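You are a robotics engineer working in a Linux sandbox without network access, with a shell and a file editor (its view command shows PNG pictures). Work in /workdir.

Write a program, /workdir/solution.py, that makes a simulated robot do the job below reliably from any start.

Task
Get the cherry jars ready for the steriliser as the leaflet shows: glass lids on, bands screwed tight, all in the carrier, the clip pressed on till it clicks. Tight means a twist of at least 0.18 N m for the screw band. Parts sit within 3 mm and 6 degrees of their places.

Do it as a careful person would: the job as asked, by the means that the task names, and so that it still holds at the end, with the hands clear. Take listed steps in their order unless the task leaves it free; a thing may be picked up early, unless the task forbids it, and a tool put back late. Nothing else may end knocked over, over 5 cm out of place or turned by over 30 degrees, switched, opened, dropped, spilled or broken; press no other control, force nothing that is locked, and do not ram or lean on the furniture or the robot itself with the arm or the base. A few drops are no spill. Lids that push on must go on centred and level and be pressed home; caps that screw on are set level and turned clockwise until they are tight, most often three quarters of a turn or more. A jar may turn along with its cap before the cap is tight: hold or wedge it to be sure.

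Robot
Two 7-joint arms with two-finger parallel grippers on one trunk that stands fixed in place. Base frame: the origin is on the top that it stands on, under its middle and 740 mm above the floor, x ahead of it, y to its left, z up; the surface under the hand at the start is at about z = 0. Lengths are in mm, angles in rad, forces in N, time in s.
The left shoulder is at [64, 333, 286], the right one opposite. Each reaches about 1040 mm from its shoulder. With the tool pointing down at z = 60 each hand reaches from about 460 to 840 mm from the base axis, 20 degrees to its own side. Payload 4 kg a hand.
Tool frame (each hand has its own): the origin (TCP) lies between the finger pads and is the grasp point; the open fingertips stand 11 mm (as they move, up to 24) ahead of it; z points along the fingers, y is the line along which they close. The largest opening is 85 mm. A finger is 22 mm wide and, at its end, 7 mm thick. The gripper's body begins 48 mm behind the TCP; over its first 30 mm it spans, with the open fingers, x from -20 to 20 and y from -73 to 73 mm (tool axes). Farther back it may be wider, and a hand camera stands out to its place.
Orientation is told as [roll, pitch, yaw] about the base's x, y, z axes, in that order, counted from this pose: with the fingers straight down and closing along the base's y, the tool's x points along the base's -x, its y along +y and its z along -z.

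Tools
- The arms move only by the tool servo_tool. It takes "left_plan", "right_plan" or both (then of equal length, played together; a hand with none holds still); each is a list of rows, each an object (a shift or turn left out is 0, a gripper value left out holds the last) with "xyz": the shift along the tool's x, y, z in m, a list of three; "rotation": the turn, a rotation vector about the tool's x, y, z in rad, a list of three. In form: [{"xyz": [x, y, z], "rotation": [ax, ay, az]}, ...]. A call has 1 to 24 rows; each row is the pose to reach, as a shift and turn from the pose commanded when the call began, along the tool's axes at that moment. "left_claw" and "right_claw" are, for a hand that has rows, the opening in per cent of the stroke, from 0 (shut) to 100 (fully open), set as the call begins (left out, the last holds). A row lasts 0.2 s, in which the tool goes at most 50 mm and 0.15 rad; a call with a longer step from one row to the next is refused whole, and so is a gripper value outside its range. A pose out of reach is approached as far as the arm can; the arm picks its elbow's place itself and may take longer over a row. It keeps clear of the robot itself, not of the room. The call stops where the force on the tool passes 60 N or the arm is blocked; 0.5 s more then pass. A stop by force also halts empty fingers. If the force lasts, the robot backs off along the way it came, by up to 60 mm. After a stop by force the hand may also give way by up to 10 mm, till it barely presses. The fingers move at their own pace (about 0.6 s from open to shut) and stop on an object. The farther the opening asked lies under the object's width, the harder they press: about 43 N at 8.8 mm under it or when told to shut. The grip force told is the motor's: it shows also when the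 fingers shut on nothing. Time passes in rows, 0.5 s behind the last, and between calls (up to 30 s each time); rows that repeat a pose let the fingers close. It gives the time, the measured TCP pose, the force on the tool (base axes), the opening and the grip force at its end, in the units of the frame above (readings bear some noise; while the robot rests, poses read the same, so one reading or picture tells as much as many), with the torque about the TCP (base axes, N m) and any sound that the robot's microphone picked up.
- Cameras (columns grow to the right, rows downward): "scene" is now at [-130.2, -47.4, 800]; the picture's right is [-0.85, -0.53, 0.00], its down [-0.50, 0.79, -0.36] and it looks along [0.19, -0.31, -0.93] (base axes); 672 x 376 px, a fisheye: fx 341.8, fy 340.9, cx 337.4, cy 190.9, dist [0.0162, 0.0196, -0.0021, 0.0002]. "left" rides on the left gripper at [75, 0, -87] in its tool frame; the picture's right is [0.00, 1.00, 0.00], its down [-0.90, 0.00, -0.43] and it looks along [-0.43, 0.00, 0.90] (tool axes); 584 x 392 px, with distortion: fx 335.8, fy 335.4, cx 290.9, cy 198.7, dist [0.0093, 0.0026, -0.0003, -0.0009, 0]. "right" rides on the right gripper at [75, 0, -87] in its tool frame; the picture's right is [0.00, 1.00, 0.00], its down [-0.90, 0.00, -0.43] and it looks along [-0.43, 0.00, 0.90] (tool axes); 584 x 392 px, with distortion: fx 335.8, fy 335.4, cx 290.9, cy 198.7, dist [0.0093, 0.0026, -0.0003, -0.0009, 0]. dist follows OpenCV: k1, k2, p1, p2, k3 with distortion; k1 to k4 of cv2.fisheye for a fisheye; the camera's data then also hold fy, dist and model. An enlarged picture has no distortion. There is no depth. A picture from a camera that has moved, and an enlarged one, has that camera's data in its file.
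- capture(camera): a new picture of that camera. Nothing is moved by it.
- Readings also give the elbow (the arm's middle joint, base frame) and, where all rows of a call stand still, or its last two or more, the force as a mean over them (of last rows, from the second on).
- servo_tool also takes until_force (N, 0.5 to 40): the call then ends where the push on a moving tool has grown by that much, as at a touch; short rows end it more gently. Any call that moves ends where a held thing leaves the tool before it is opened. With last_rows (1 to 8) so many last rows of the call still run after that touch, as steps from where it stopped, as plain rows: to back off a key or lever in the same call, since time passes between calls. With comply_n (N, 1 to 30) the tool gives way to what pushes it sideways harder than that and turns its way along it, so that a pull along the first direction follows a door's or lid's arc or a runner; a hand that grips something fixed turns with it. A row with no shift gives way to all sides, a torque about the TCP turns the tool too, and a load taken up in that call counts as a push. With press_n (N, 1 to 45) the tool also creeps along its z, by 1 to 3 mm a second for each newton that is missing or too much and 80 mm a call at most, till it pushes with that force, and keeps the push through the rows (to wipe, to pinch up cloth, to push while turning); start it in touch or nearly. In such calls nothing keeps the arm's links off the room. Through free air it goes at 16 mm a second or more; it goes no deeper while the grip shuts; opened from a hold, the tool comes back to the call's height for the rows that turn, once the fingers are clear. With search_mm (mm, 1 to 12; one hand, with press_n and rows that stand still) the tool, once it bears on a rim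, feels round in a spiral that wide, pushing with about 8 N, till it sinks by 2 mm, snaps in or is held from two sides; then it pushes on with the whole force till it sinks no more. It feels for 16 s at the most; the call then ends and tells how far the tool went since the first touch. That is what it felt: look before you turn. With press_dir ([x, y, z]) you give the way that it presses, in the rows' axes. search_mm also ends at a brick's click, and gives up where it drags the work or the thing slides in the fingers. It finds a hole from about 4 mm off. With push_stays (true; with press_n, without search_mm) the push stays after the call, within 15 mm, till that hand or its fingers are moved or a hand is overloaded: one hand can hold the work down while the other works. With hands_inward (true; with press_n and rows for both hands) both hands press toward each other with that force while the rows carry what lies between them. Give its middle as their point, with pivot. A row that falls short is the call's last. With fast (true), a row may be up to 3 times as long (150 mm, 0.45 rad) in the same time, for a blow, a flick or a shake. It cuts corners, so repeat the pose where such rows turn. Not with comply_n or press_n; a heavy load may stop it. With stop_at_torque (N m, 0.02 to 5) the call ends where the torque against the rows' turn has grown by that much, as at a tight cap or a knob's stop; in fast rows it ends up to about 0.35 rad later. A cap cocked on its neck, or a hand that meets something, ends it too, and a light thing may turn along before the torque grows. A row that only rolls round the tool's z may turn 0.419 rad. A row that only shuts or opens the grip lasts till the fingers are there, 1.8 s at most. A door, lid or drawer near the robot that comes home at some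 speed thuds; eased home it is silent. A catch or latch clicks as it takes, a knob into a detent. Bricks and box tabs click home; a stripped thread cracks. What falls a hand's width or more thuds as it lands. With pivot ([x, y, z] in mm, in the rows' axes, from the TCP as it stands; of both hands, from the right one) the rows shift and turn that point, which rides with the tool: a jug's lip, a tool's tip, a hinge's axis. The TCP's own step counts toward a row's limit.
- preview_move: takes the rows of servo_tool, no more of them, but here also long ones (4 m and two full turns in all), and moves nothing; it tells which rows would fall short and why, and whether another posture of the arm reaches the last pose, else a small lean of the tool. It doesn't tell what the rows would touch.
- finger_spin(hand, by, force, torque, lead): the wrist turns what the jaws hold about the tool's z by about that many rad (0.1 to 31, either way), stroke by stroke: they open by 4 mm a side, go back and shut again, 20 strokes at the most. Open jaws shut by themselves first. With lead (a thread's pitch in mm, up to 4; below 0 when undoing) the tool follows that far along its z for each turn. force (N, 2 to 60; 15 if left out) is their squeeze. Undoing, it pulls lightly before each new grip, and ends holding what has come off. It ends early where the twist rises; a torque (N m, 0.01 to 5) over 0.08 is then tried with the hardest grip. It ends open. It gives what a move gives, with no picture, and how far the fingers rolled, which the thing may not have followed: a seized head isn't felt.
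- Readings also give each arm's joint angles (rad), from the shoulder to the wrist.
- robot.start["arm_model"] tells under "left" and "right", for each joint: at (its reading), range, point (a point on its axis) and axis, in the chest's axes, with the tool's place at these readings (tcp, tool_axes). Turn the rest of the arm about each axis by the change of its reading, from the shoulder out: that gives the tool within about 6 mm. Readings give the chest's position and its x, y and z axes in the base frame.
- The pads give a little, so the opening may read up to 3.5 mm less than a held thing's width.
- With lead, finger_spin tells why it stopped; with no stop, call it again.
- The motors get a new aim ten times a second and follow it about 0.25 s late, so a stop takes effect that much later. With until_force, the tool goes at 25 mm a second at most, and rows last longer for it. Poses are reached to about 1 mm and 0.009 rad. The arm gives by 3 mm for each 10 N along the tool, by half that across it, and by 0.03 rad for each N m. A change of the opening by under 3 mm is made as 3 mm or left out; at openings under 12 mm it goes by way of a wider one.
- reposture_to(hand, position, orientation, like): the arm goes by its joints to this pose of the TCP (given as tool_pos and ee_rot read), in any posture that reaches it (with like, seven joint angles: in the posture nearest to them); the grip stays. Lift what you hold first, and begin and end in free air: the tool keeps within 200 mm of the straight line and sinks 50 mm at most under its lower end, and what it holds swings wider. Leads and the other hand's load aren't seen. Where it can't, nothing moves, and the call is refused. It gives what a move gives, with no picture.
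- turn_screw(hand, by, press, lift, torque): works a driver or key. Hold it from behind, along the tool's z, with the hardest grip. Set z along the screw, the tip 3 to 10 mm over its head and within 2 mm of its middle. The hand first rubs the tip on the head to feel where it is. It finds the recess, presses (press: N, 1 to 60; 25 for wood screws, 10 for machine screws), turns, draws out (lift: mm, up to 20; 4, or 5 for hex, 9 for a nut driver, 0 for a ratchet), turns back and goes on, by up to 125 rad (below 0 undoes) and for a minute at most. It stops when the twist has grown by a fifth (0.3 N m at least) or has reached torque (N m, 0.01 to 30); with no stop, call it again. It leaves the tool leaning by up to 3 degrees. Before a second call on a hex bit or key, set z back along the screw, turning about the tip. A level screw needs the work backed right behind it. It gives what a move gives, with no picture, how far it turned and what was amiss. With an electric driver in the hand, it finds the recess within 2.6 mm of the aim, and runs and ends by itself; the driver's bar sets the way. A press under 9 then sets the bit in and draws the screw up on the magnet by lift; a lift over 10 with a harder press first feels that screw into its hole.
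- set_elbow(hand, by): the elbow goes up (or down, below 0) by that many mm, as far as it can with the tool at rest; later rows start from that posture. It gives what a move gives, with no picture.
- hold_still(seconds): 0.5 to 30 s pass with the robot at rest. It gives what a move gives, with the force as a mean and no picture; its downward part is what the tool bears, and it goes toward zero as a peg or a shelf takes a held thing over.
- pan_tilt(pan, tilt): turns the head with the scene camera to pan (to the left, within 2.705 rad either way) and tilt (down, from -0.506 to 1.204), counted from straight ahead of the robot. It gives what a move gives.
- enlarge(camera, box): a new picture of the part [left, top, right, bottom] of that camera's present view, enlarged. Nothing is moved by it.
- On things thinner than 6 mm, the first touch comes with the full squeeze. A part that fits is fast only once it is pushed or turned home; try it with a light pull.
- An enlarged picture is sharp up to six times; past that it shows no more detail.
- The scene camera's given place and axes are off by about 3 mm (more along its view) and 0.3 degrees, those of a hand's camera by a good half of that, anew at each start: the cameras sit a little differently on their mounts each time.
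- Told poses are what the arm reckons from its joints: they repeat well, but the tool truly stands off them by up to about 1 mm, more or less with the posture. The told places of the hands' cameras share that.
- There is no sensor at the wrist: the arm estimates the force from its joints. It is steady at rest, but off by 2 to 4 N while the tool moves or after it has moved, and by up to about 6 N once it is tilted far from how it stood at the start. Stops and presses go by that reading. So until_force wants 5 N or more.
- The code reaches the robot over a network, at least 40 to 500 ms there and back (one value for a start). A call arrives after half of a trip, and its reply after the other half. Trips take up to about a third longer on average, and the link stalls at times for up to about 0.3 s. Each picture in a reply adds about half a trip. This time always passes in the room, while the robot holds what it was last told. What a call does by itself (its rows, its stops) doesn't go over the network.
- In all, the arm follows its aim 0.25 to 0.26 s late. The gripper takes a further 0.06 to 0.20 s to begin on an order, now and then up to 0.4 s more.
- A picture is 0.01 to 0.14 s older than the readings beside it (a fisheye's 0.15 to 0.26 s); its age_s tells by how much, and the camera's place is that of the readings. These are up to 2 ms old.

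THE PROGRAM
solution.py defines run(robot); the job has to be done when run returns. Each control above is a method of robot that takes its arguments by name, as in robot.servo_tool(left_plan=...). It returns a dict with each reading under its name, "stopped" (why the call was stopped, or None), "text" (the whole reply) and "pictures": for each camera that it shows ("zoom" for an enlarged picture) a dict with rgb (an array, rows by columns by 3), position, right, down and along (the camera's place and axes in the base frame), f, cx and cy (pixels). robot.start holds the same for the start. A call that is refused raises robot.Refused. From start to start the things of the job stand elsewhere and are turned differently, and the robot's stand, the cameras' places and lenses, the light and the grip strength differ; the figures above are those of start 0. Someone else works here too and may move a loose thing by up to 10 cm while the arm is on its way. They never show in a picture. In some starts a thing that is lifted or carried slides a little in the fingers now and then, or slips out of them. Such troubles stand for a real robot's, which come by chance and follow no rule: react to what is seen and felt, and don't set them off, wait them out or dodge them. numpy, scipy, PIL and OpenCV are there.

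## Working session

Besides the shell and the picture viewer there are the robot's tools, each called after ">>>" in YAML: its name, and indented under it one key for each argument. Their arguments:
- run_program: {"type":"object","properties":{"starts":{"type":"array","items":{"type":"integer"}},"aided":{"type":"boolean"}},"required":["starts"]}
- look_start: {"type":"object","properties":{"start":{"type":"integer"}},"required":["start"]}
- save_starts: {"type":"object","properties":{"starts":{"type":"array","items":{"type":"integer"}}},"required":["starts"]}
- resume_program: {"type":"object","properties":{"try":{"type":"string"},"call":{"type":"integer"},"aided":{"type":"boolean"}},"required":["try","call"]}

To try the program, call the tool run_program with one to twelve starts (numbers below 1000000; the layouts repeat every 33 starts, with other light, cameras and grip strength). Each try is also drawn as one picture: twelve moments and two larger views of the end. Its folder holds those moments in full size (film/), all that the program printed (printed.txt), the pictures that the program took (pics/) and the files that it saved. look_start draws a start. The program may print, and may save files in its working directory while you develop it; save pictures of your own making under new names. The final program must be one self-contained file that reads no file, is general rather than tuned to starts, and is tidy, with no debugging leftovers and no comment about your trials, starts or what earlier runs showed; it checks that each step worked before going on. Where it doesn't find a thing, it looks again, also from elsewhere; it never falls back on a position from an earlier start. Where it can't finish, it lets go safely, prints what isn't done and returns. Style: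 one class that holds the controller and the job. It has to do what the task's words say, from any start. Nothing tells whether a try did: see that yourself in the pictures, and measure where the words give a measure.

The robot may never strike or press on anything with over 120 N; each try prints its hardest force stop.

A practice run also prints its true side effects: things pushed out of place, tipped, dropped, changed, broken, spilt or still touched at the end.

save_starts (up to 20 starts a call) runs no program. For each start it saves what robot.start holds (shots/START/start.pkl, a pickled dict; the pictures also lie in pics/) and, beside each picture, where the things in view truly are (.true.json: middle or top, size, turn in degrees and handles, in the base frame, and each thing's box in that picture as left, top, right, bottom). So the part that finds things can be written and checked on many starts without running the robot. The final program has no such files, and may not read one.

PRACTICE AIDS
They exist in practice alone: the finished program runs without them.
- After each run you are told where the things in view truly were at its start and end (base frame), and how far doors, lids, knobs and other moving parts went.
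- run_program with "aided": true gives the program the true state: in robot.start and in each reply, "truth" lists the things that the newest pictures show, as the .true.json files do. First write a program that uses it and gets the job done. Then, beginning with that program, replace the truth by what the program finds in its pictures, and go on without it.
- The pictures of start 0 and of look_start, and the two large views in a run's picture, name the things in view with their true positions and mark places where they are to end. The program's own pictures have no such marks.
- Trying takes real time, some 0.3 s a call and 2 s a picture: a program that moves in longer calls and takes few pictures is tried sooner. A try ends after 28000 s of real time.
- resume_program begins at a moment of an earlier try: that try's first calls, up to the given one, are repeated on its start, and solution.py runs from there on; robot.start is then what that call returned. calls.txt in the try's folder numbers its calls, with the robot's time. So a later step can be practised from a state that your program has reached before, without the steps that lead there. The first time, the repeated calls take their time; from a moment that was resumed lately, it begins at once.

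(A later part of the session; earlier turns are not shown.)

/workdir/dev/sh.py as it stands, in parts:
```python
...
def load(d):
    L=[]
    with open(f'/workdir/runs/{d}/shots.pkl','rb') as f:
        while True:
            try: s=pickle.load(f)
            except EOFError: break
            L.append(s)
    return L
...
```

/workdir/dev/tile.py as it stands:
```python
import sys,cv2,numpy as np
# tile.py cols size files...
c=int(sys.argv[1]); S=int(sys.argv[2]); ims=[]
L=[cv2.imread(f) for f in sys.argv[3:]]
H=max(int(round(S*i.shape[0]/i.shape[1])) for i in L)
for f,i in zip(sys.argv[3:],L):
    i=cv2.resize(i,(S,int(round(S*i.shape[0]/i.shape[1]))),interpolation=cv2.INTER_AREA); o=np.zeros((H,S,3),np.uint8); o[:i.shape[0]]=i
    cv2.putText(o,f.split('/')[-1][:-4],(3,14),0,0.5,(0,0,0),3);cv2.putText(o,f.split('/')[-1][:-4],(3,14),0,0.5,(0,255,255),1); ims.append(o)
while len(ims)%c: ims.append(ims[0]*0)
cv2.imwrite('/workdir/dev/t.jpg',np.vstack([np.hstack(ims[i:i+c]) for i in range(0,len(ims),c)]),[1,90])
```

```bash
cd /workdir && sed -n 1,145p solution.py
```

```text
"""Gets the cherry jars ready for the steriliser.

The order is the leaflet's: jars into the carrier's rings, glass lids on, bands
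screwed tight, clip pressed onto the post. Lengths are in mm, angles in rad.
A pose is (x, y, z, yaw, lean): the fingers always close along a level line, and
the hand may lean about that line.
"""
import itertools
import re
from types import SimpleNamespace

import cv2
import numpy as np
from scipy.sparse.csgraph import dijkstra
from scipy.spatial.transform import Rotation

SIDE = {"left": 1, "right": -1}
OTHER = {"left": "right", "right": "left"}
DOWN = np.diag([-1.0, 1.0, -1.0])
UP = np.array([0.0, 0.0, 1.0, 0.0, 0.0])
TURN = np.array([0.0, 0.0, 0.0, 1.0, 0.0])
YAWS = np.arange(24) * np.pi / 12
# The hand's lean as it takes a part and as it puts it down.
LEANS = [(lean, lean) for lean in (0, 0.17, -0.17, 0.33, -0.33)]
RELAY_LEANS = [(lean, lean) for lean in (0, 0.3, -0.3, 0.55, -0.55, 0.7, -0.7)]
QUARTER_TURNS = [(-0.2, 1.37), (-0.5, 1.07), (-0.78, 0.79), (0.6, -0.97), (0.9, -0.67)]
SHORT_TURNS = [(-0.1, 1.05), (-0.5, 0.85), (-0.8, 0.6), (0.45, -0.8), (0.8, -0.6)]
AWKWARD_LEANS = RELAY_LEANS + [(0.9, 0.9), (-0.9, -0.9)]
# How far from square the fingers may come down on a lying part.
SKEWS = (0.3, -0.3, 0.5, -0.5, 0.65, -0.65)

# nip: height of the grip above the part's foot; depth: how far ahead of the TCP that lies;
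# seat: height of the part's foot once it is set on its place.
KINDS = {
    "jar": SimpleNamespace(radius=26.0, height=78.0, width=52.0, nip=42.0, depth=8.0, seat=4.0),
    "lid": SimpleNamespace(radius=23.0, height=14.0, width=46.0, nip=11.5, depth=16.0, seat=76.0),
    "band": SimpleNamespace(radius=27.5, height=21.0, width=54.0, nip=13.0, depth=14.0, seat=77.0),
    "clip": SimpleNamespace(radius=52.0, height=28.0, width=27.0, nip=18.0, depth=14.5, seat=93.7),
}
# How a part may lie after a fall. turns: the leans that tip it so far that it comes to rest on its
# next face; rest: the height of the grip when it is let go.
FALLEN = {
    "lying jar": SimpleNamespace(radius=44.0, height=52.0, width=52.0, nip=26.0, depth=13.5,
                                 rest=39.0, turns=QUARTER_TURNS),
    "upturned jar": SimpleNamespace(radius=26.0, height=78.0, width=52.0, nip=44.0, depth=8.0,
                                    rest=26.0, turns=QUARTER_TURNS),
    "upturned lid": SimpleNamespace(radius=23.0, height=14.0, width=46.0, nip=14.2, depth=11.0,
                                    rest=19.0, turns=[(-0.8, 1.18)]),
    "lying band": SimpleNamespace(radius=29.0, height=55.0, width=54.0, nip=27.0, depth=10.0,
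                                  rest=18.0, turns=SHORT_TURNS),
    "upturned band": SimpleNamespace(radius=27.5, height=21.0, width=54.0, nip=14.5, depth=11.0,
                                     rest=27.0, turns=[(-0.88, 1.27), (-0.6, 0.97)]),
}
SHAPES = KINDS | FALLEN
RING_SPOTS = 47.5 * np.array([(np.cos(angle), np.sin(angle), 0) for angle in np.radians([0, 120, 240])])
BAND_DOWN = 71.0
PITCH = 4.0
GIVE = 0.33
HOVER = 90.0
CARRY_HEIGHTS = (128.0, 170.0, 230.0, 300.0)
FREE_Z = 200.0
# Ranges of turn for a hand on a band, counted from facing the carrier's post: middle and half width.
STROKES = ((0, 0.8), (0.2, 0.6), (-0.2, 0.6), (0.45, 0.4), (-0.45, 0.4), (0, 0.4), (0.7, 0.25), (-0.7, 0.25))
STROKE_LEANS = ((0,), (0.17, -0.17), (0.33, -0.33))
# Where a jar may be lifted for the second hand: share of the way to the open air between the arms, and height.
JAR_LIFTS = ((0, 0), (0, 50), (0, 105), (0, 160), (0.5, 160), (1, 160), (1, 260), (1.4, 260), (1.2, 320))
OPEN_AIR = np.array([320.0, 0.0])
TIGHT_STROKE = 0.25
TIGHT_TORQUE = 0.75
NUDGES = [(0, 0), (0, 0), (2.2, 0), (-2.2, 0), (0, 2), (0, -2), (0, 0), (4.5, 0), (-4.5, 0)]

# The rigid part of a hand as balls in its tool frame: x, y, z, radius.
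HAND_BALLS = np.array(
    [(0, y, -68, 21) for y in (-12, 12)]
    + [(0, 0, z, 39) for z in (-115, -150, -190, -230, -270)]
    + [(-41, y, z, 14) for y in (-8, 8) for z in (-91, -110)]
    + [(81, y, -101, 19) for y in (-8, 8)]
    + [(55, y, -155, 25) for y in (-26, 0, 26)]
    + [(52, 0, -118, 15), (0, 0, -309, 52)], float)
# The camera mast's bracket, pole and head as rods: one end, the other end, radius.
MAST_RODS = [((5, 0, 135), (-140, 0, 150), 40), ((-45, 0, 150), (-165, 0, 750), 32),
             ((-120, -40, 790), (-120, 40, 790), 70)]
MAST_FOOT = (-30, 0, 52, 120)
LEAFLET = SimpleNamespace(depth=193.0, height=265.0, slant=0.47)
FURNITURE_TOP = 300.0
UNSEEN = (0, 0, 1e4, LEAFLET.height)

# Edges of an open finger's pad in the tool frame, each from one end to the other.
PAD_EDGES = [((11.3, 43.7, 5.7), (11.3, 43.7, -24)), ((11.3, 48.6, -3), (11.3, 48.6, -24)),
             ((11.3, 43, 7.5), (11.3, 48, 7.5)), ((11.3, 44, -26.3), (11.3, 48, -26.3)),
             ((6, 42.3, 8.5), (-7, 42.3, 8.5))]
# The circles that show as edges: radius, height, and seen on the near side (1), the far side (-1) or both.
RIMS = {
    "jar": [(19, 65.6, -1), (19.3, 77.5, 1), (23.1, 63.7, 1), (25.8, 2, 1)],
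    "mouth": [(19, 65.6, -1), (19.3, 77.5, 1), (23.1, 63.7, 1)],
    "lid": [(23, 11.8, -1), (23.2, 8.3, 1)],
    "seated lid": [(23, 12.5, -1), (23, 13.5, -1), (22.5, 14.5, -1), (23.2, 10, 1), (23.1, -6.5, 1)],
    "band": [(16.6, 20.8, 0), (25.9, 21, 0), (27.2, 0, 1)],
    "clip": [(4.3, 28, 0), (13.5, 28, 0), (44, 3, 0), (51.5, 3, 0)],
    "carrier": [(83.6, 11.3, 0), (87, 11.3, 0)],
    "ring": [(28.5, 21, 0), (31.5, 21, 0)],
    "upturned jar": [(22, 74.5, 0), (25.8, 76, -1)],
    "upturned lid": [(19, 10.5, 0), (23, 8.5, 0)],
    "upturned band": [(17, 2, -1), (25.2, 21, 0), (27.3, 21, -1)],
}
# What shows from above in a ring, by the number of parts that it holds.
LAYERS = ("ring", "mouth", "seated lid", "band")
# Points on the two edges of a spoke of the clip, which points along x.
SPOKE = np.array([(along, aside, 3.0) for along in range(22, 43, 4) for aside in (-4, 4)])
# The circles that span the outline of a lying part: radius, and place along its axis from its middle.
BODIES = {"lying jar": [(22, -35.5), (23, 12), (19, 23)], "lying band": [(27.4, -10.5), (26.8, 10.5)]}
# What a close picture must show of a thing: the contrast of its edges,
# and the share of a colour on a circle of that radius at that height.
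TOPS = {
    "jar": (0.46, 0.42, "red", 16, 50),
    "mouth": (0.5, 0.35, "red", 12, 64),
    "lid": (0.33, 0.7, "pale", 17, 14),
    "seated lid": (0.3, 0.7, "pale", 17, 14),
    "band": (0.5, 0.7, "brass", 21.5, 21),
    "clip": (0.5, 0.55, "red", 9, 28),
    "lying jar": (0.52, 0.6, "red", 12, 35),
    "upturned jar": (0.5, 0.6, "red", 16, 74),
    "upturned lid": (0.5, 0.5, "orange", 20.7, 9),
    "lying band": (0.54, 0.6, "brass", 6, 53),
    "upturned band": (0.6, 0.6, "brass", 24, 21),
}
# The colours by which a thing is known, each on a circle: colour, radius, height, shift toward the camera.
SIGNS = {
    "jar": [("red", 8, 35, 12), ("fruit", 12, 68, 0)],
    "lid": [("pale", 8, 14, 0), ("pale", 17, 14, 0)],
    "band": [("brass", 21.5, 21, 0), ("dark", 11, 21, 0)],
    "clip": [("red", 9, 28, 0), ("grey", 47.5, 3, 0)],
    "carrier": [("grey", 78, 12, 0), ("grey", 66, 12, 0)],
}
CELL = 10.0
CELLS = np.stack(np.meshgrid(np.arange(-600, 1100, CELL), np.arange(-1000, 1200, CELL), 0), -1)[:, :, 0]
VANTAGES = (0.3, 1.9, -0.4)
CIRCLE = np.c_[np.cos(np.arange(48) * np.pi / 24), np.sin(np.arange(48) * np.pi / 24), np.zeros(48)]
# From the logarithms of red, green and blue to warmth, greenness and lightness.
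TINTS = np.array([[1, -1 / 2, 1 / 3], [0, 1, 1 / 3], [-1, -1 / 2, 1 / 3]], np.float32)


class JarPacker:
    """The controller and the job."""
```

```bash
cd /workdir && sed -n 328,475p solution.py; sed -n 620,760p solution.py
```

```text
    def line(start, end, step=35.0, turn=0.12):
        """Poses from start (left out) to end, in short steps."""
        change = end - start
        count = max(np.linalg.norm(change[:3]) / step, np.linalg.norm(change[3:]) / turn, 1)
        return np.linspace(start, end, int(np.ceil(count)) + 1)[1:]

    def grip_pose(self, name, foot, yaw, lean):
        """Where the TCP is when it holds a part whose foot is at this place."""
        shape = SHAPES[name]
        pose = np.stack(np.broadcast_arrays(foot[0], foot[1], foot[2] + shape.nip + 3 * abs(lean), yaw, lean), -1)
        pose[..., :3] -= shape.depth * self.frame(pose)[..., 2]
        return pose

    def orbit(self, pose, angle, turn=0.12):
        """The path that turns a gripped band about its own axis; an angle above 0 is clockwise from above."""
        path = self.line(pose, pose - TURN * angle, turn=turn)
        path[:, :3] += KINDS["band"].depth * (self.frame(pose)[:, 2] - self.frame(path)[..., 2])
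        return path

    def sweep(self, hand, start, end, bulge):
        """A level path round the arm's own base, which keeps the wrist's roll within its range."""
        arm = self.arms[hand]
        ends = np.array([start, end])
        wrist = ends[:, :2] - arm.links[2] * self.frame(ends)[:, :2, 2] - arm.shoulder[:2]
        swing, reach = np.arctan2(wrist[:, 1], wrist[:, 0]), np.hypot(*wrist.T)
        roll = self.wrap(ends[:, 3] - swing - np.pi)
        swing, reach, roll, height, lean = np.linspace(*np.c_[swing, reach, roll, ends[:, 2], ends[:, 4]], 100).T
        reach += bulge * np.sin(np.linspace(0, np.pi, 100))
        path = np.c_[reach * np.cos(swing), reach * np.sin(swing), height, swing + roll, lean]
        path[:, 3] += start[3] - path[0, 3]
        path[:, :2] += arm.shoulder[:2] + arm.links[2] * self.frame(path)[:, :2, 2]
        steps = np.diff(path, axis=0, prepend=path[:1])
        shifts, turns = np.linalg.norm(steps[:, :3], axis=1), np.linalg.norm(steps[:, 3:], axis=1)
        rows = np.maximum(shifts / 32, turns / 0.1).cumsum()
        marks = np.linspace(0, rows[-1], int(rows[-1]) + 2)
        return np.array([np.interp(marks, rows, values) for values in path.T]).T

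    def rate_columns(self, hand, poses, opening, skip):
        """Margins for coming straight down from free air to each of these poses."""
        entries = poses.copy()
        entries[:, 2] = np.maximum(poses[:, 2] + HOVER, FREE_Z)
        share = np.array([0, 0.4, 0.7, 0.85, 1])[:, None]
        paths = entries[:, None] * (1 - share) + poses[:, None] * share
        return self.rehearse(hand, self.posture(hand, entries), paths, opening, skip)[0], entries

    def plan_carries(self, part, goals, leans, skew=0.0):
        """Yields ways to take the part to one of the goals, the most comfortable first.

        A lying part that is gripped askew lines up with the fingers as they close.
        """
        shape, options = SHAPES[part.shape], []
        opening = min(85.0, shape.width + 20 + 23 * abs(skew))
        for hand, (lean, tipped) in itertools.product(SIDE, leans):
            yaws = YAWS
            if part.shape.startswith("lying"):
                yaws = part.heading + skew + np.array([0, np.pi])[[tipped <= lean, tipped >= lean]]
            takes = self.grip_pose(part.shape, part.at, yaws, lean)
            take_room, entries = self.rate_columns(hand, takes, opening, [part])
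            if take_room.max() <= 0:
                continue
            postures = self.posture(hand, entries)
            take_cost = 150 / (take_room.clip(0) + 2) + self.distaste(part.kind, part.at, yaws)
            for goal in goals:
                foot = goal.foot if tipped == lean else goal.foot + [0, 0, shape.rest - shape.nip]
                puts = self.grip_pose(part.shape, foot, goal.yaws, tipped)
                put_room, above = self.rate_columns(hand, puts, shape.width + 12, [part, goal.ring])
                wrist_turns = np.abs(postures[:, None] - self.posture(hand, above))[..., [4, 6]].sum(2)
                cost = (take_cost[:, None] + 100 / (put_room.clip(0) + 2) + goal.costs
                        + 2 * wrist_turns + 50 * abs(lean) - 5 * lean + 3 * (hand != self.busy)
                        + np.linalg.norm(goal.foot - part.at) / 100 + self.distaste(part.kind, goal.foot, goal.yaws))
                cost[(take_room[:, None] <= 0) | (put_room <= 0)] = np.inf
                for flat in np.argsort(cost, axis=None)[:12:4]:
                    i, j = np.unravel_index(flat, cost.shape)
                    if np.isfinite(cost[i, j]):
                        options.append(SimpleNamespace(
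                            cost=cost[i, j], hand=hand, part=part, goal=goal, opening=opening,
                            entry=entries[i], q=postures[i], take=takes[i], put=puts[j]))
        options.sort(key=lambda plan: plan.cost)
        yield from (plan for plan in options[:10] if self.plan_lift(plan, CARRY_HEIGHTS[:2]))
        yield from filter(self.plan_lift, options)

    def plan_lift(self, plan, heights=CARRY_HEIGHTS):
        """Adds the lowest clear path from the grip to where the camera sees the goal past the part."""
        hand, part, take, shape = plan.hand, plan.part, plan.take, SHAPES[plan.part.shape]
        room, q = self.rehearse(hand, plan.q[None], self.line(plan.entry, take)[None], plan.opening, [part])
        if room[0] <= 0:
            return False
        lookout = plan.put + UP * max(heights[0] - plan.goal.foot[2], HOVER)
        if part.shape in KINDS:
            back = 20 + (lookout[2] - plan.put[2]) * np.tan(lookout[4])
            lookout[:2] += back * np.array([np.cos(lookout[3]), np.sin(lookout[3])])
        for height, bulge in itertools.product(heights, (0, 50, -50, 110)):
            level = take[2] - part.at[2] + height
            arc = self.sweep(hand, *(np.r_[pose[:2], max(level, pose[2]), pose[3:]] for pose in (take, lookout)), bulge)
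            stops = [arc[-1], *(np.r_[place, arc[-1, 3:]] for place in (
                lookout[:3], (*plan.put[:2], lookout[2]), plan.put[:3]))]
            legs = [self.line(take, arc[0]), arc[1:], *itertools.starmap(self.line, itertools.pairwise(stops))]
            load = arc[:, :3] + shape.depth * self.frame(arc)[..., 2]
            if self.distance(load, [part]).min() <= min(shape.radius, shape.nip) + 8:
                continue
            room, _ = self.rehearse(hand, q, np.vstack(legs)[None], shape.width + 4, [part, plan.goal.ring])
            if room[0] > 0:
                plan.path = np.vstack(legs[:3])
                return True
        return False

    def missed(self, name, place):
        """The yaws at which taking or putting such a part has failed at this place."""
        return [pose[3] for kind, pose in self.misses if kind == name and np.linalg.norm(pose[:2] - place[:2]) < 30]

    def distaste(self, name, place, yaws):
        """The added cost of trying again what has failed."""
        return sum(20 * (abs(self.wrap(yaws - yaw)) < 0.4) for yaw in self.missed(name, place))

    def ring_goal(self, name, ring):
        """A place in the carrier. The fingers go past its post and the neighbouring jars."""
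        inward = np.arctan2(*(self.carrier[:2] - ring.at)[::-1])
        offsets, sides = np.tile(np.linspace(-0.75, 0.75, 7), 2), np.repeat([0, 1], 7)
        return SimpleNamespace(ring=ring, foot=np.r_[ring.at, KINDS[name].seat], yaws=inward + np.pi * sides + offsets,
                               costs=4 * abs(offsets) + 60 * sides * (name == "jar"))

    def post_goal(self):
        return SimpleNamespace(ring=None, foot=np.r_[self.carrier[:2], KINDS["clip"].seat], yaws=YAWS, costs=0)

    def table_goals(self, part, shared=True):
        """Free spots on the table near the part, either where both hands reach upright or where only one does.

        Places that have lately proved too cramped are left out.
        """
        spots = CELLS[::2, ::2][self.on_table(CELLS[::2, ::2], 70)]
        room = self.distance(spots + [0, 0, 5], [part]) - SHAPES[part.shape].radius
        near, far = np.sort([np.hypot(*(spots - arm.shoulder)[:, :2].T) for arm in self.arms.values()], 0)
        good = (room > 12) & (near > 280) & (near < 660) & (((far < 660) & (spots[:, 0] > 130)) == shared)
        cost = np.where(good, np.linalg.norm(spots - part.at, axis=1) / 10 - np.minimum(room, 45), np.inf)
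        if part.shape in FALLEN:
            cost -= np.minimum(self.distance(spots + [0, 0, 160], [part]), 160) / 4
        for place in self.cramped[-5:]:
            cost[np.linalg.norm(spots - place, axis=1) < 60] = np.inf
        goals = []
        while len(goals) < 4 and np.isfinite(cost).any():
            spot = spots[cost.argmin()]
            goals.append(SimpleNamespace(ring=None, foot=spot, yaws=YAWS, costs=0))
            cost[np.linalg.norm(spots - spot, axis=1) < 70] = np.inf
        return goals

    def plan_fetches(self, name):
        """Yields ways to get on with the parts of this kind.

        return None
    # ------------------------------------------------------------------ motion

    def call(self, control, **arguments):
        """Uses one of the robot's controls and keeps its readings."""
        reply = getattr(self.robot, control)(**arguments)
        self.state.update(reply)
        self.sounds += re.findall("heard: (.*)", reply["text"])
        return reply

    def tool(self, hand):
        """The measured TCP and tool axes."""
        axes = Rotation.from_euler("xyz", self.state[hand + "_ee_rot"]).as_matrix() @ DOWN
        return np.array(self.state[hand + "_tool_pos"], float), axes

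    def joints(self, hand):
        return np.array(self.state[hand + "_joint angles"], float)

    def pose(self, hand, like=None):
        """The pose last commanded, with its yaw counted like that of another pose."""
        tcp, axes = self.aims[hand]
        yaw = np.arctan2(-axes[0, 1], axes[1, 1])
        if like is not None:
            yaw = like[3] + self.wrap(yaw - like[3])
        return np.r_[tcp, yaw, np.arctan2(axes[2, 0], -axes[2, 2])]

    def rows(self, hand, places, frames):
        """TCP places and tool axes as the rows that the robot takes."""
        tcp, axes = self.aims[hand]
        turns = Rotation.from_matrix(axes.T @ frames).as_rotvec()
        return {hand + "_plan": [{"xyz": shift.tolist(), "rotation": turn.tolist()}
                                 for shift, turn in zip((places - tcp) @ axes / 1000, turns)]}

    def follow(self, hand, path, frames=None, **options):
        """Plays a path and keeps track of the pose commanded. Gives the reason if it ended early."""
        frames = self.frame(path) if frames is None else frames
        for first in range(0, len(path), 24):
            places, turns = path[first:first + 24, :3], frames[first:first + 24]
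            if "press_n" in options:
                options["press_dir"] = (-self.aims[hand][1][2]).tolist()
            try:
                reply = self.call("servo_tool", **self.rows(hand, places, turns), **options)
            except self.robot.Refused:
                return "refused"
            ended = reply["stopped"] or ("out of reach" if "out of reach" in reply["text"] else None)
            tcp, axes = self.tool(hand)
            if ended:
                self.aims[hand] = tcp, axes
                return ended
            aim = places[-1].copy()
            if "press_n" in options:
                aim[2] = tcp[2] - GIVE * options["press_n"]
            elif np.linalg.norm(tcp - aim) > 2.5 and np.linalg.norm(self.state[hand + "_force"]) < 6:
                aim = tcp
            self.aims[hand] = aim, turns[-1]
        return None

    def move(self, hand, pose, step=35.0, opening=None, **options):
        """Goes straight to a pose. Gives the reason if it ended early, else None."""
        if opening is not None:
            options[hand + "_claw"] = opening / 0.85
        return self.follow(hand, self.line(self.pose(hand, pose), pose, step), **options)

    def roll(self, hand, angle, **options):
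        return self.follow(hand, self.orbit(self.pose(hand), angle), **options)

    def grip(self, hand, opening):
        """Sets the opening and gives the width that the fingers came to."""
        self.call("servo_tool", **{hand + "_plan": [{}], hand + "_claw": min(100.0, opening / 0.85)})
        return self.state[hand + "_width"]

    def holds(self, hand, name):
        """Whether the fingers are shut on such a part."""
        return abs(self.state[hand + "_width"] + 0.5 - KINDS[name].width) < 4

    def rise(self, hand, height):
        """Goes straight up to this height, if the hand is lower."""
        pose = self.pose(hand)
        if pose[2] > height - 1:
            return None
        path = self.line(pose, pose + UP * (height - pose[2]), 45.0)
        return self.follow(hand, path, np.tile(self.aims[hand][1], (len(path), 1, 1)))

    def feel(self, hand, pose):
        """Goes slowly toward a pose till it touches something. Gives how far from the pose it ends."""
        self.move(hand, pose, 6.0, until_force=8)
        return np.linalg.norm(self.tool(hand)[0] - pose[:3])

    def reachable(self, hand, path):
        """Asks the robot whether it can follow this path from where the hand is."""
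        poses = path[np.unique(np.linspace(0, len(path) - 1, 24).round().astype(int))]
        return "fall short" not in self.call("preview_move", **self.rows(hand, poses[:, :3], self.frame(poses)))["text"]

    def travel(self, hand, goal):
        """Takes an empty hand through free air to a posture. Tells whether it got there."""
        other = self.balls(OTHER[hand], self.joints(OTHER[hand])[None], 85)
        if np.abs(self.joints(hand) - goal).max() < 0.02:
            return True
        for height in (FREE_Z - 25, 300, 380):
            self.rise(hand, height)
            route = self.plan_route(hand, self.joints(hand), goal, other)
            if route is not None and all(self.swing(hand, via) for via in route):
                return True
        return False

    def swing(self, hand, goal):
        """Goes straight through joint space, in pieces that the robot accepts."""
        start = self.joints(hand)
        self.trails[hand] += [start, goal]
        share = np.linspace(0, 1, 9)[:, None]
        for pieces in range(1, 7):
            stops = np.linspace(start, goal, pieces + 1)
            ways = [self.chain(hand, a + share * (b - a))[2] for a, b in itertools.pairwise(stops)]
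            if all(np.linalg.norm(way - way[0] - share * (way[-1] - way[0]), axis=1).max() < 150
                   and way[:, 2].min() > min(way[0, 2], way[-1, 2]) - 30 for way in ways):
                break
        for q, tcp, axes in zip(stops[1:], *self.chain(hand, stops[1:])[2:]):
            try:
                reply = self.call("reposture_to", hand=hand, position=tcp.tolist(), like=q.tolist(),
                                  orientation=Rotation.from_matrix(axes @ DOWN).as_euler("xyz").tolist())
            except self.robot.Refused:
                return False
            self.aims[hand] = self.tool(hand) if reply["stopped"] else (tcp, axes)
            if reply["stopped"]:
                return False
        return True

    def park(self, hand):
        if np.abs(self.joints(hand) - self.parked[hand]).max() > 0.15 and not self.travel(hand, self.parked[hand]):
            raise RuntimeError(f"the {hand} arm finds no way out")

    def send(self, hand, q):
        """Parks the other arm and takes this one to a posture."""
        self.park(OTHER[hand])
        self.busy = hand
        return self.travel(hand, q)


    # ------------------------------------------------------------------ pictures

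    def look(self, camera):
```

```bash
cd /workdir && sed -n 1165,1508p solution.py
```

```text
    # ------------------------------------------------------------------ the job

    def run(self):
        try:
            self.survey()
            for name in ("jar", "lid", "band"):
                self.fetch(name)
            for ring in self.rings:
                self.screw(ring)
            self.sounds.clear()
            self.fetch("clip")
            self.press_clip()
        except (RuntimeError, self.robot.Refused) as trouble:
            undone = [f"{self.wanted(name)} {name}(s) to put in place" for name in KINDS if self.wanted(name)]
            undone += [f"{sum(not ring.tight for ring in self.rings)} band(s) to tighten", "the clip to press on"]
            print(f"Not finished: {trouble}. Left to do: {', '.join(undone)}.")
        for hand in SIDE:
            self.let_go(hand)

    def let_go(self, hand):
        """Sets down whatever the hand still holds, and takes it clear."""
        width = self.state[hand + "_width"]
        if width > 5 and self.state[hand + "_gripper_force"] > 10:
            self.feel(hand, self.pose(hand) * (1 - UP))
            self.grip(hand, width + 12)
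        self.rise(hand, 250)

    def fetch(self, name):
        """Brings all parts of this kind to their places. What can't be got at is doubted and looked for anew."""
        fruitless = 0
        for _ in range(30):
            plan = self.approach(name)
            if plan is None:
                fruitless += 1
                if fruitless > 4:
                    break
                self.misses = [(name, np.r_[part.at, np.nan]) for part in self.loose if part.kind == name]
                self.survey(thorough=True)
            elif plan.part.shape in FALLEN:
                self.turn_over(plan)
            elif not self.sight(plan):
                self.start_over(plan.part, plan.take, touched=False)
            elif plan.part.shape in FALLEN:
                continue
            elif not (self.plan_lift(plan) and self.feasible(plan)):
                self.misses.append((name, plan.take))
            elif not self.take(plan):
                self.start_over(plan.part, plan.take)
            elif not self.put(plan):
                self.start_over(plan.part, plan.put)
            if not self.wanted(name):
                return
        raise RuntimeError(f"a {name} could not be found, reached or seated")

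    def start_over(self, part, pose, touched=True):
        """Notes the pose that failed, and that such a part may have fallen over, and finds everything anew."""
        self.misses.append((part.kind, pose))
        if touched:
            self.upset.add(part.kind)
        self.survey()

    def approach(self, name):
        """Takes a hand above the next part to be moved and gives the plan for it, or None."""
        for plan in self.plan_fetches(name):
            if self.send(plan.hand, plan.q) and self.feasible(plan):
                return plan
        return None

    def feasible(self, plan):
        """Asks the robot whether the hand can go from where it is through the whole carry."""
        descent = self.line(self.pose(plan.hand, plan.take), plan.take)
        return self.reachable(plan.hand, np.vstack([descent, plan.path, plan.put]))

    def sight(self, plan):
        """Looks at the part and its neighbours from close by. Tells whether it is still there."""
        hand, part = plan.hand, plan.part
        self.move(hand, plan.take + UP * (HOVER + 35 * min(plan.take[4], 0)), 45.0, plan.opening)
        view = self.look(hand)
        if part.kind in self.upset and self.spot_fallen(view, part):
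            return True
        standing = [other for other in self.loose if other.shape in KINDS]
        for other in sorted(standing, key=lambda other: np.linalg.norm(other.at - part.at))[:4]:
            foot = self.spot(view, other.kind, other.at, 24)
            if foot is not None:
                other.at = foot
            elif other is part:
                return False
        plan.take = self.grip_pose(part.kind, part.at, *plan.take[3:])
        return True

    def take(self, plan):
        """Grips the part. Tells whether it is between the fingers."""
        hand, name = plan.hand, plan.part.kind
        height = min(self.pose(hand)[2], plan.take[2] + HOVER - 10)
        self.move(hand, np.r_[plan.take[:2], height, plan.take[3:]], opening=plan.opening)
        if any(self.feel(hand, plan.take) < 3 for _ in range(2)):
            self.grip(hand, 0)
            if self.holds(hand, name):
                return True
            self.grip(hand, plan.opening)
        return False

    def turn_over(self, plan):
        """Sets a fallen part down on a free spot, tipped as planned, and looks how it has come to rest."""
        hand, name = plan.hand, plan.part.kind
        if not self.take(plan):
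            self.misses.append((name, plan.take))
        elif self.follow(hand, plan.path):
            self.bring_back(plan)
        else:
            self.feel(hand, plan.put - UP * 12)
            self.grip(hand, KINDS[name].width + 20)
        self.survey()

    def bring_back(self, plan):
        """Returns what the hand still holds along the path to the table, and opens the fingers."""
        hand = plan.hand
        if self.grip(hand, 0) > 10:
            nearest = np.linalg.norm(plan.path[:, :3] - self.pose(hand)[:3], axis=1).argmin()
            back = plan.path[nearest::-1]
            self.move(hand, back[0])
            self.follow(hand, back[back[:, 2] > plan.take[2] + 30])
            self.feel(hand, self.pose(hand) * (1 - UP))
        self.grip(hand, KINDS[plan.part.kind].width + 12)

    def put(self, plan):
        """Carries the part to its goal and seats it there, or else brings it back. Tells whether it is seated."""
        hand, name = plan.hand, plan.part.kind
        pose = None if self.follow(hand, plan.path) or not self.holds(hand, name) else self.aim(plan)
        if pose is not None:
            if self.seat(hand, pose, 2.8):
                pose = self.pose(hand)
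                self.grip(hand, KINDS[name].width + 12)
                self.rise(hand, pose[2] + HOVER)
                if self.confirm(hand, plan.part, plan.goal):
                    return True
                self.feel(hand, pose)
                if self.grip(hand, 0) < KINDS[name].width - 7:
                    self.grip(hand, KINDS[name].width + 12)
            self.rise(hand, plan.path[-1, 2])
        self.bring_back(plan)
        return False

    def aim(self, plan):
        """The pose that seats the held part, from a picture of it and its goal; None if there is none."""
        hand, name, goal = plan.hand, plan.part.kind, plan.goal
        view = self.look(hand)
        held = self.spot_held(view, hand, name)
        if held is None:
            return None
        if goal.foot[2] > 0:
            if not (self.find_top(view, goal.ring) if name in ("lid", "band") else
                    self.set_carrier(self.spot_carrier(view, self.carrier, 22, 0.12))):
                return None
            goal.foot[:2] = goal.ring.at if goal.ring else self.carrier[:2]
        (foot, tilt), (tcp, axes), here = held, self.tool(hand), self.pose(hand)
        needed, options = self.turn_needed(view, foot, goal), []
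        for turn in {needed, needed - np.sign(needed) * np.pi / 3}:
            pose = here + [0, 0, 0, turn, -tilt * (abs(tilt) > 0.025)]
            pose[:3] = goal.foot - self.frame(pose) @ axes.T @ (foot - tcp)
            above = np.r_[pose[:2], here[2], pose[3:]]
            path = np.vstack([self.line(here, above), self.line(above, pose)])
            room = self.rehearse(hand, self.joints(hand)[None], path[None], KINDS[name].width + 4,
                                 [plan.part, goal.ring], grace=3)[0]
            if room[0] > 0:
                options.append((10 * abs(turn) - room[0], pose, above, path))
        for _, pose, above, path in sorted(options, key=lambda option: option[0]):
            if self.reachable(hand, path):
                return None if self.move(hand, above) else pose
        return None

    def find_top(self, view, ring):
        """Finds the top of what stands in a ring, and with it the carrier. Tells whether it shows."""
        foot = self.spot(view, LAYERS[len(ring.holds)], np.r_[ring.at, ring.seat], 16)
        return foot is not None and self.set_carrier(self.carrier + np.r_[foot[:2] - ring.at, 0])

    def seat(self, hand, pose, slack):
        """Lowers the held part till it touches, and shifts it a little while it does so too early.

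        Where no small shift lets it sink, it has slid in the fingers, and more slack is allowed.
        """
        for tries, nudge in enumerate(NUDGES):
            goal = pose + np.r_[self.frame(pose)[:2, :2] @ nudge, 0, 0, 0]
            if tries > 1:
                self.rise(hand, self.pose(hand)[2] + 4)
                self.move(hand, np.r_[goal[:2], self.pose(hand)[2:]])
            early = self.feel(hand, goal - UP * 14) - 14
            if early < slack or tries > 5 and early < 7:
                return early > -12.5
        return False

    def confirm(self, hand, part, goal):
        """Looks whether the part sits at its goal, and takes note if so."""
        top = LAYERS[len(goal.ring.holds) + 1] if goal.ring else part.kind.replace("jar", "mouth")
        for _ in range(2):
            view = self.look(hand)
            foot = self.spot(view, top, goal.foot, 8)
            if (foot is not None and np.linalg.norm(foot - goal.foot) < 6
                    and abs(self.turn_needed(view, foot, goal)) < 0.1):
                break
            self.rise(hand, self.pose(hand)[2] + 25)
        else:
            return False
        part.at = foot
        if goal.foot[2] > 0:
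            self.loose = [other for other in self.loose if other is not part]
            self.clip_on = goal.ring is None
        if goal.ring:
            goal.ring.holds.append(part.kind)
            goal.ring.seat = goal.foot[2]
        return True

    def screw(self, ring):
        for _ in range(5):
            if ring.tight or self.run_down(ring) and self.tighten(ring):
                return
            self.survey(thorough=True)
        raise RuntimeError("a band could not be screwed tight")

    def run_down(self, ring):
        """Turns a band down its thread, stroke by stroke. Tells whether its height shows that it is down."""
        tops = (top for leans in STROKE_LEANS for top in self.plan_strokes(ring, leans))
        top = next((top for top in tops if self.send(top.hand, top.q) and self.reachable(top.hand, top.path)), None)
        if top is None or not self.find_top(self.look(top.hand), ring):
            return False
        hand, (yaw, lean) = top.hand, top.grip[3:]
        touch = np.r_[ring.at, BAND_DOWN + KINDS["band"].height + 11 * abs(lean), yaw, lean]
        touch[:3] -= self.tip(36) * self.frame(touch)[:, 2]
        for attempt in range(3):
            self.rise(hand, touch[2] + 18)
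            self.move(hand, touch + UP * 18, opening=36)
            high = self.feel(hand, touch - UP * 8) - 8
            self.rise(hand, touch[2] + 18)
            self.grip(hand, 64)
            if not 1.5 < high < 10 or attempt == 2:
                break
            self.feel(hand, self.grip_pose("band", np.r_[ring.at, BAND_DOWN + high], yaw, lean))
            self.roll(hand, -top.half)
            strokes = int(np.ceil((high / PITCH * np.pi + 0.7) / top.half))
            for left in reversed(range(strokes)):
                self.grip(hand, 0)
                self.roll(hand, 2 * top.half, press_n=10)
                self.grip(hand, 64)
                foot = np.r_[ring.at, BAND_DOWN + high * left / strokes]
                self.move(hand, self.grip_pose("band", foot, yaw - top.half, lean))
                self.roll(hand, -top.half * (2 if left else 1))
        self.rise(hand, top.entry[2])
        ring.seat = BAND_DOWN + np.clip(high, 0, 6)
        return abs(high) <= 2.5

    def tighten(self, ring):
        """Twists a band tight while the other hand holds the jar. Tells whether it is, and stands in its ring."""
        for plan in itertools.chain(*(self.plan_twists(ring, leans) for leans in STROKE_LEANS)):
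            top, hold = plan.top, plan.hold
            hand, helper = top.hand, OTHER[top.hand]
            approach = np.vstack([self.line(hold.entry, hold.back), self.line(hold.back, hold.grip)])
            if self.send(hand, top.q) and self.travel(helper, hold.q) and self.reachable(helper, approach):
                break
        else:
            return False
        ring.tried.append(plan.choice)
        if not self.find_top(self.look(hand), ring):
            return False
        offset = np.r_[ring.at - top.grip[:2], 0, 0, 0]
        grip, lift = top.grip + offset, plan.lift + offset
        self.grip(helper, 70)
        self.move(hand, grip + UP * 35, opening=64)
        if self.feel(hand, grip) < 3:
            self.grip(hand, 0)
        if self.holds(hand, "band") and not self.follow(hand, lift):
            if all(self.feel(helper, pose + offset) < 4 for pose in (hold.back, hold.grip)):
                ring.tight = self.twist(hand, helper)
                self.grip(helper, 70)
                self.move(helper, hold.back + offset, 20.0)
            self.move(helper, hold.entry + offset)
            if plan.shift[2]:
                self.move(hand, grip + [*plan.shift, 0, 0])
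        if plan.shift[2] and self.holds(hand, "band"):
            self.move(hand, grip + UP * plan.shift[2])
            self.seat(hand, grip, 12)
        self.grip(hand, 64)
        self.rise(hand, top.entry[2])
        self.move(hand, top.entry)
        self.park(helper)
        foot = self.spot(self.look(hand), "band", np.r_[ring.at, BAND_DOWN], 8)
        return ring.tight and foot is not None and np.linalg.norm(foot[:2] - ring.at) < 5

    def twist(self, hand, helper):
        """Shuts the helper on the jar and turns the band till the arms bear the torque. Tells whether they do."""
        def torques():
            return np.array([self.state[hand + "_wrist_torque"][2], -self.state[helper + "_wrist_torque"][2]])

        idle = torques()
        self.grip(helper, 0)
        for _ in range(10):
            if not (self.holds(hand, "band") and self.holds(helper, "jar")):
                break
            for _ in range(14):
                self.roll(hand, TIGHT_STROKE / 7)
                borne = torques() - idle
                if borne.mean() > TIGHT_TORQUE and borne.min() > TIGHT_TORQUE / 2:
                    return True
            self.grip(hand, 64)
            self.roll(hand, -2 * TIGHT_STROKE)
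            self.grip(hand, 0)
        return False

    def press_clip(self):
        """Presses on the clip's knob with the shut fingers, harder and harder till it is heard to click."""
        clip, options = KINDS["clip"], []
        for hand, lean in itertools.product(SIDE, (0, 0.15, -0.15)):
            poses = np.array([(*self.carrier[:2], clip.seat + clip.height, yaw, lean) for yaw in YAWS])
            poses[:, :3] -= self.tip(0) * self.frame(poses)[..., 2]
            rooms, entries = self.rate_columns(hand, poses, 40, [])
            for room, pose, q in zip(rooms, poses, self.posture(hand, entries)):
                if room > 0:
                    cost = 50 / (room + 2) + 60 * abs(lean) + np.abs(q - self.joints(hand)).sum()
                    options.append((cost, hand, pose, q))
        for _, hand, pose, q in sorted(options, key=lambda option: option[0])[:30:6]:
            foot = self.send(hand, q) and self.spot(self.look(hand), "clip", np.r_[self.carrier[:2], clip.seat], 16)
            if not np.any(foot):
                self.survey()
                continue
            pose[:2] += foot[:2] - self.carrier[:2]
            self.move(hand, pose + UP * 20, opening=0)
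            if abs(self.feel(hand, pose - UP * 10) - 10) < 5:
                for force in (15, 25, 35, 45):
                    if not self.clicked():
                        self.follow(hand, np.tile(self.pose(hand), (5, 1)), press_n=force)
                if not self.clicked():
                    self.move(hand, self.pose(hand) - UP * GIVE * 11, 0.7)
            self.rise(hand, FREE_Z)
            self.grip(hand, 85)
            if self.clicked():
                return
        raise RuntimeError("the clip did not click")

    def clicked(self):
        return any(re.search("snap|click", sound) for sound in self.sounds)


def run(robot):
    JarPacker(robot).run()
```

```bash
cd /workdir && python - <<'E'
ab={'servo_tool':'s','capture':'C','preview_move':'p','reposture_to':'R','pan_tilt':'T'}
for s in (405,406,407,408,421,422,423,424,425,426,427,428):
    L=[l.split() for l in open(f'runs/047_start{s}/calls.txt')]
    L=[(int(l[0]),float(l[1]),l[3]) for l in L]
    idx=[i for i,l in enumerate(L) if l[2]=='pan_tilt'][::3]
    print('==',s)
    for i in idx[1:(3 if s==426 else 99)]:
        print('  ',L[i][0],' '.join(ab.get(L[j][2],'?')+('%.1f'%(L[j][1]-L[j-1][1]) if L[j][2]=='servo_tool' else '') for j in range(max(1,i-24),i)))
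E
```

```text
== 405
== 406
   86 C p s1.0 s6.0 s1.1 s1.1 C s1.7 R p s1.1 C p s0.9 s3.9 s1.5 s1.5 s1.5 R R s1.1 s1.3 C C
== 407
   106 s2.6 C p s1.1 s4.9 s1.2 s1.3 C R p s1.4 C p s1.1 s4.1 s2.0 s3.2 s1.1 s1.5 s1.2 R s1.4 C C
   174 s4.1 s1.9 s3.3 C p s1.0 s4.8 s1.3 s1.3 C R p s1.4 C p s1.1 s4.2 s1.3 s1.1 s1.7 R s1.2 C C
== 408
   67 C p s0.8 s6.1 s1.0 s1.2 C s1.3 R p s1.0 C p s0.9 s3.8 s1.5 s1.4 s0.8 s1.3 R R s1.2 C C
   109 s0.8 s6.0 s1.3 s1.2 C s1.5 R p s1.0 C p s0.9 s3.8 s1.7 s1.7 s0.8 s1.5 s0.8 s0.8 R R s1.3 C C
   167 s1.2 s4.7 s1.1 s1.2 C R R R p s1.3 C p s0.9 s3.2 s1.8 s1.6 s0.8 s1.4 s1.3 s0.8 R s1.2 C C
   198 R p s1.2 C s2.1 R R R p s1.2 s3.8 s1.8 s5.4 s2.2 s6.3 s1.1 s1.2 s1.7 R R R s1.2 C C
== 421
   50 C p s1.1 s6.2 s1.2 s1.2 C s1.7 R p s1.3 C p s1.1 s4.1 s1.9 s1.6 s1.1 s1.5 R R s1.3 C C
== 422
   103 s2.6 C p s0.8 s4.6 s1.0 s1.0 C R p s1.0 C p s0.8 s3.8 s1.4 s1.2 s1.7 R R s1.0 s1.0 C C
== 423
   18 R s1.0 C R s0.9 C C C T C T C T C R C
   613 s1.4 s1.0 R R R C R p s1.2 C p s1.0 s4.0 s1.4 s1.6 s1.0 s1.3 s1.0 R R s1.4 s1.3 C C
   621 s1.2 C p s1.0 s4.0 s1.4 s1.6 s1.0 s1.3 s1.0 R R s1.4 s1.3 C C T C T C T C R C
   645 T C T C T C R R R p s1.3 C p s1.0 s3.9 s1.4 s1.3 s1.6 R R s1.4 s0.9 C C
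== 424
   51 p s0.8 s6.0 s1.0 s1.0 C s1.4 R p s0.9 C p s0.8 s3.8 s1.7 s1.5 s0.8 s1.2 R R s1.2 s0.8 C C
   95 s1.0 s1.0 C s1.2 R p s1.0 C s3.3 R p s1.2 s3.8 s1.7 s2.2 s6.1 s1.0 s1.2 R R s1.2 s0.8 C C
   122 C T C R R p s1.0 C s2.7 R p s1.1 s3.8 s1.7 s5.0 s6.3 s1.2 s1.3 R R s1.0 s0.8 C C
   163 p s0.8 s6.1 s1.0 s1.0 C s1.2 R p s1.0 C p s0.8 s3.8 s1.7 s2.5 s0.7 s1.4 R R s1.4 s0.8 C C
   236 p s0.8 s4.7 s1.0 s1.2 C R p s1.0 C p s0.8 s3.8 s1.7 s1.8 s0.8 s1.4 s0.9 R R s1.2 s0.8 C C
   284 p s0.7 s4.8 s1.0 s1.3 C R R R R p s1.3 s3.9 s1.8 s4.8 s4.9 s1.4 s1.4 R R s1.1 s1.2 C C
   624 C p s1.4 s4.6 s1.2 s0.9 C s0.9 C s0.9 s6.2 s1.2 s1.2 s0.7 s1.4 s3.0 s2.1 s1.2 s1.2 s1.4 R s1.4 C C
== 425
== 426
   151 C p s0.8 s4.6 s1.1 s1.0 C R p s1.0 C p s0.8 s3.9 s1.7 s2.4 s0.9 s1.4 s1.2 s0.9 R s1.0 C C
   159 p s1.0 C p s0.8 s3.9 s1.7 s2.4 s0.9 s1.4 s1.2 s0.9 R s1.0 C C T C T C T C R C
== 427
   18 R s1.0 C R s1.0 C C C T C T C T C R C
   27 s1.0 C R s1.0 C C C T C T C T C R C T C T C T C R R C
== 428
```

```bash
cd /workdir && python - <<'E'
import glob,os,json
sel=[]
for s,k in ((406,1),(407,2),(422,1),(423,4)):
    fs=sorted(glob.glob(f'runs/047_start{s}/pics/*.png'),key=lambda f:int(os.path.basename(f).split('_')[0]))
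    sc=[i for i,f in enumerate(fs) if 'scene' in f and not os.path.basename(f).startswith('000')][::3]
    i=sc[k]
    pick=[fs[i-3],fs[i+3],fs[i+4]]
    print(s,[os.path.basename(p) for p in pick],[[round(v) for v in json.load(open(p[:-3]+'json')).get('position',[0])] for p in pick])
    sel+=pick
os.system('python dev/tile.py 3 440 '+' '.join(sel))
E
```

```text
406 ['090_left.png', '116_left.png', '123_left.png'] [[254, -19, 205], [271, -212, 204], [258, 74, 281]]
407 ['194_right.png', '215_right.png', '222_right.png'] [[231, -449, 214], [268, -524, 202], [307, -217, 280]]
422 ['110_left.png', '137_left.png', '143_left.png'] [[390, -16, 205], [389, 90, 205], [266, 98, 281]]
423 ['684_left.png', '707_left.png', '713_left.png'] [[426, -290, 210], [354, -284, 210], [93, -203, 304]]
```

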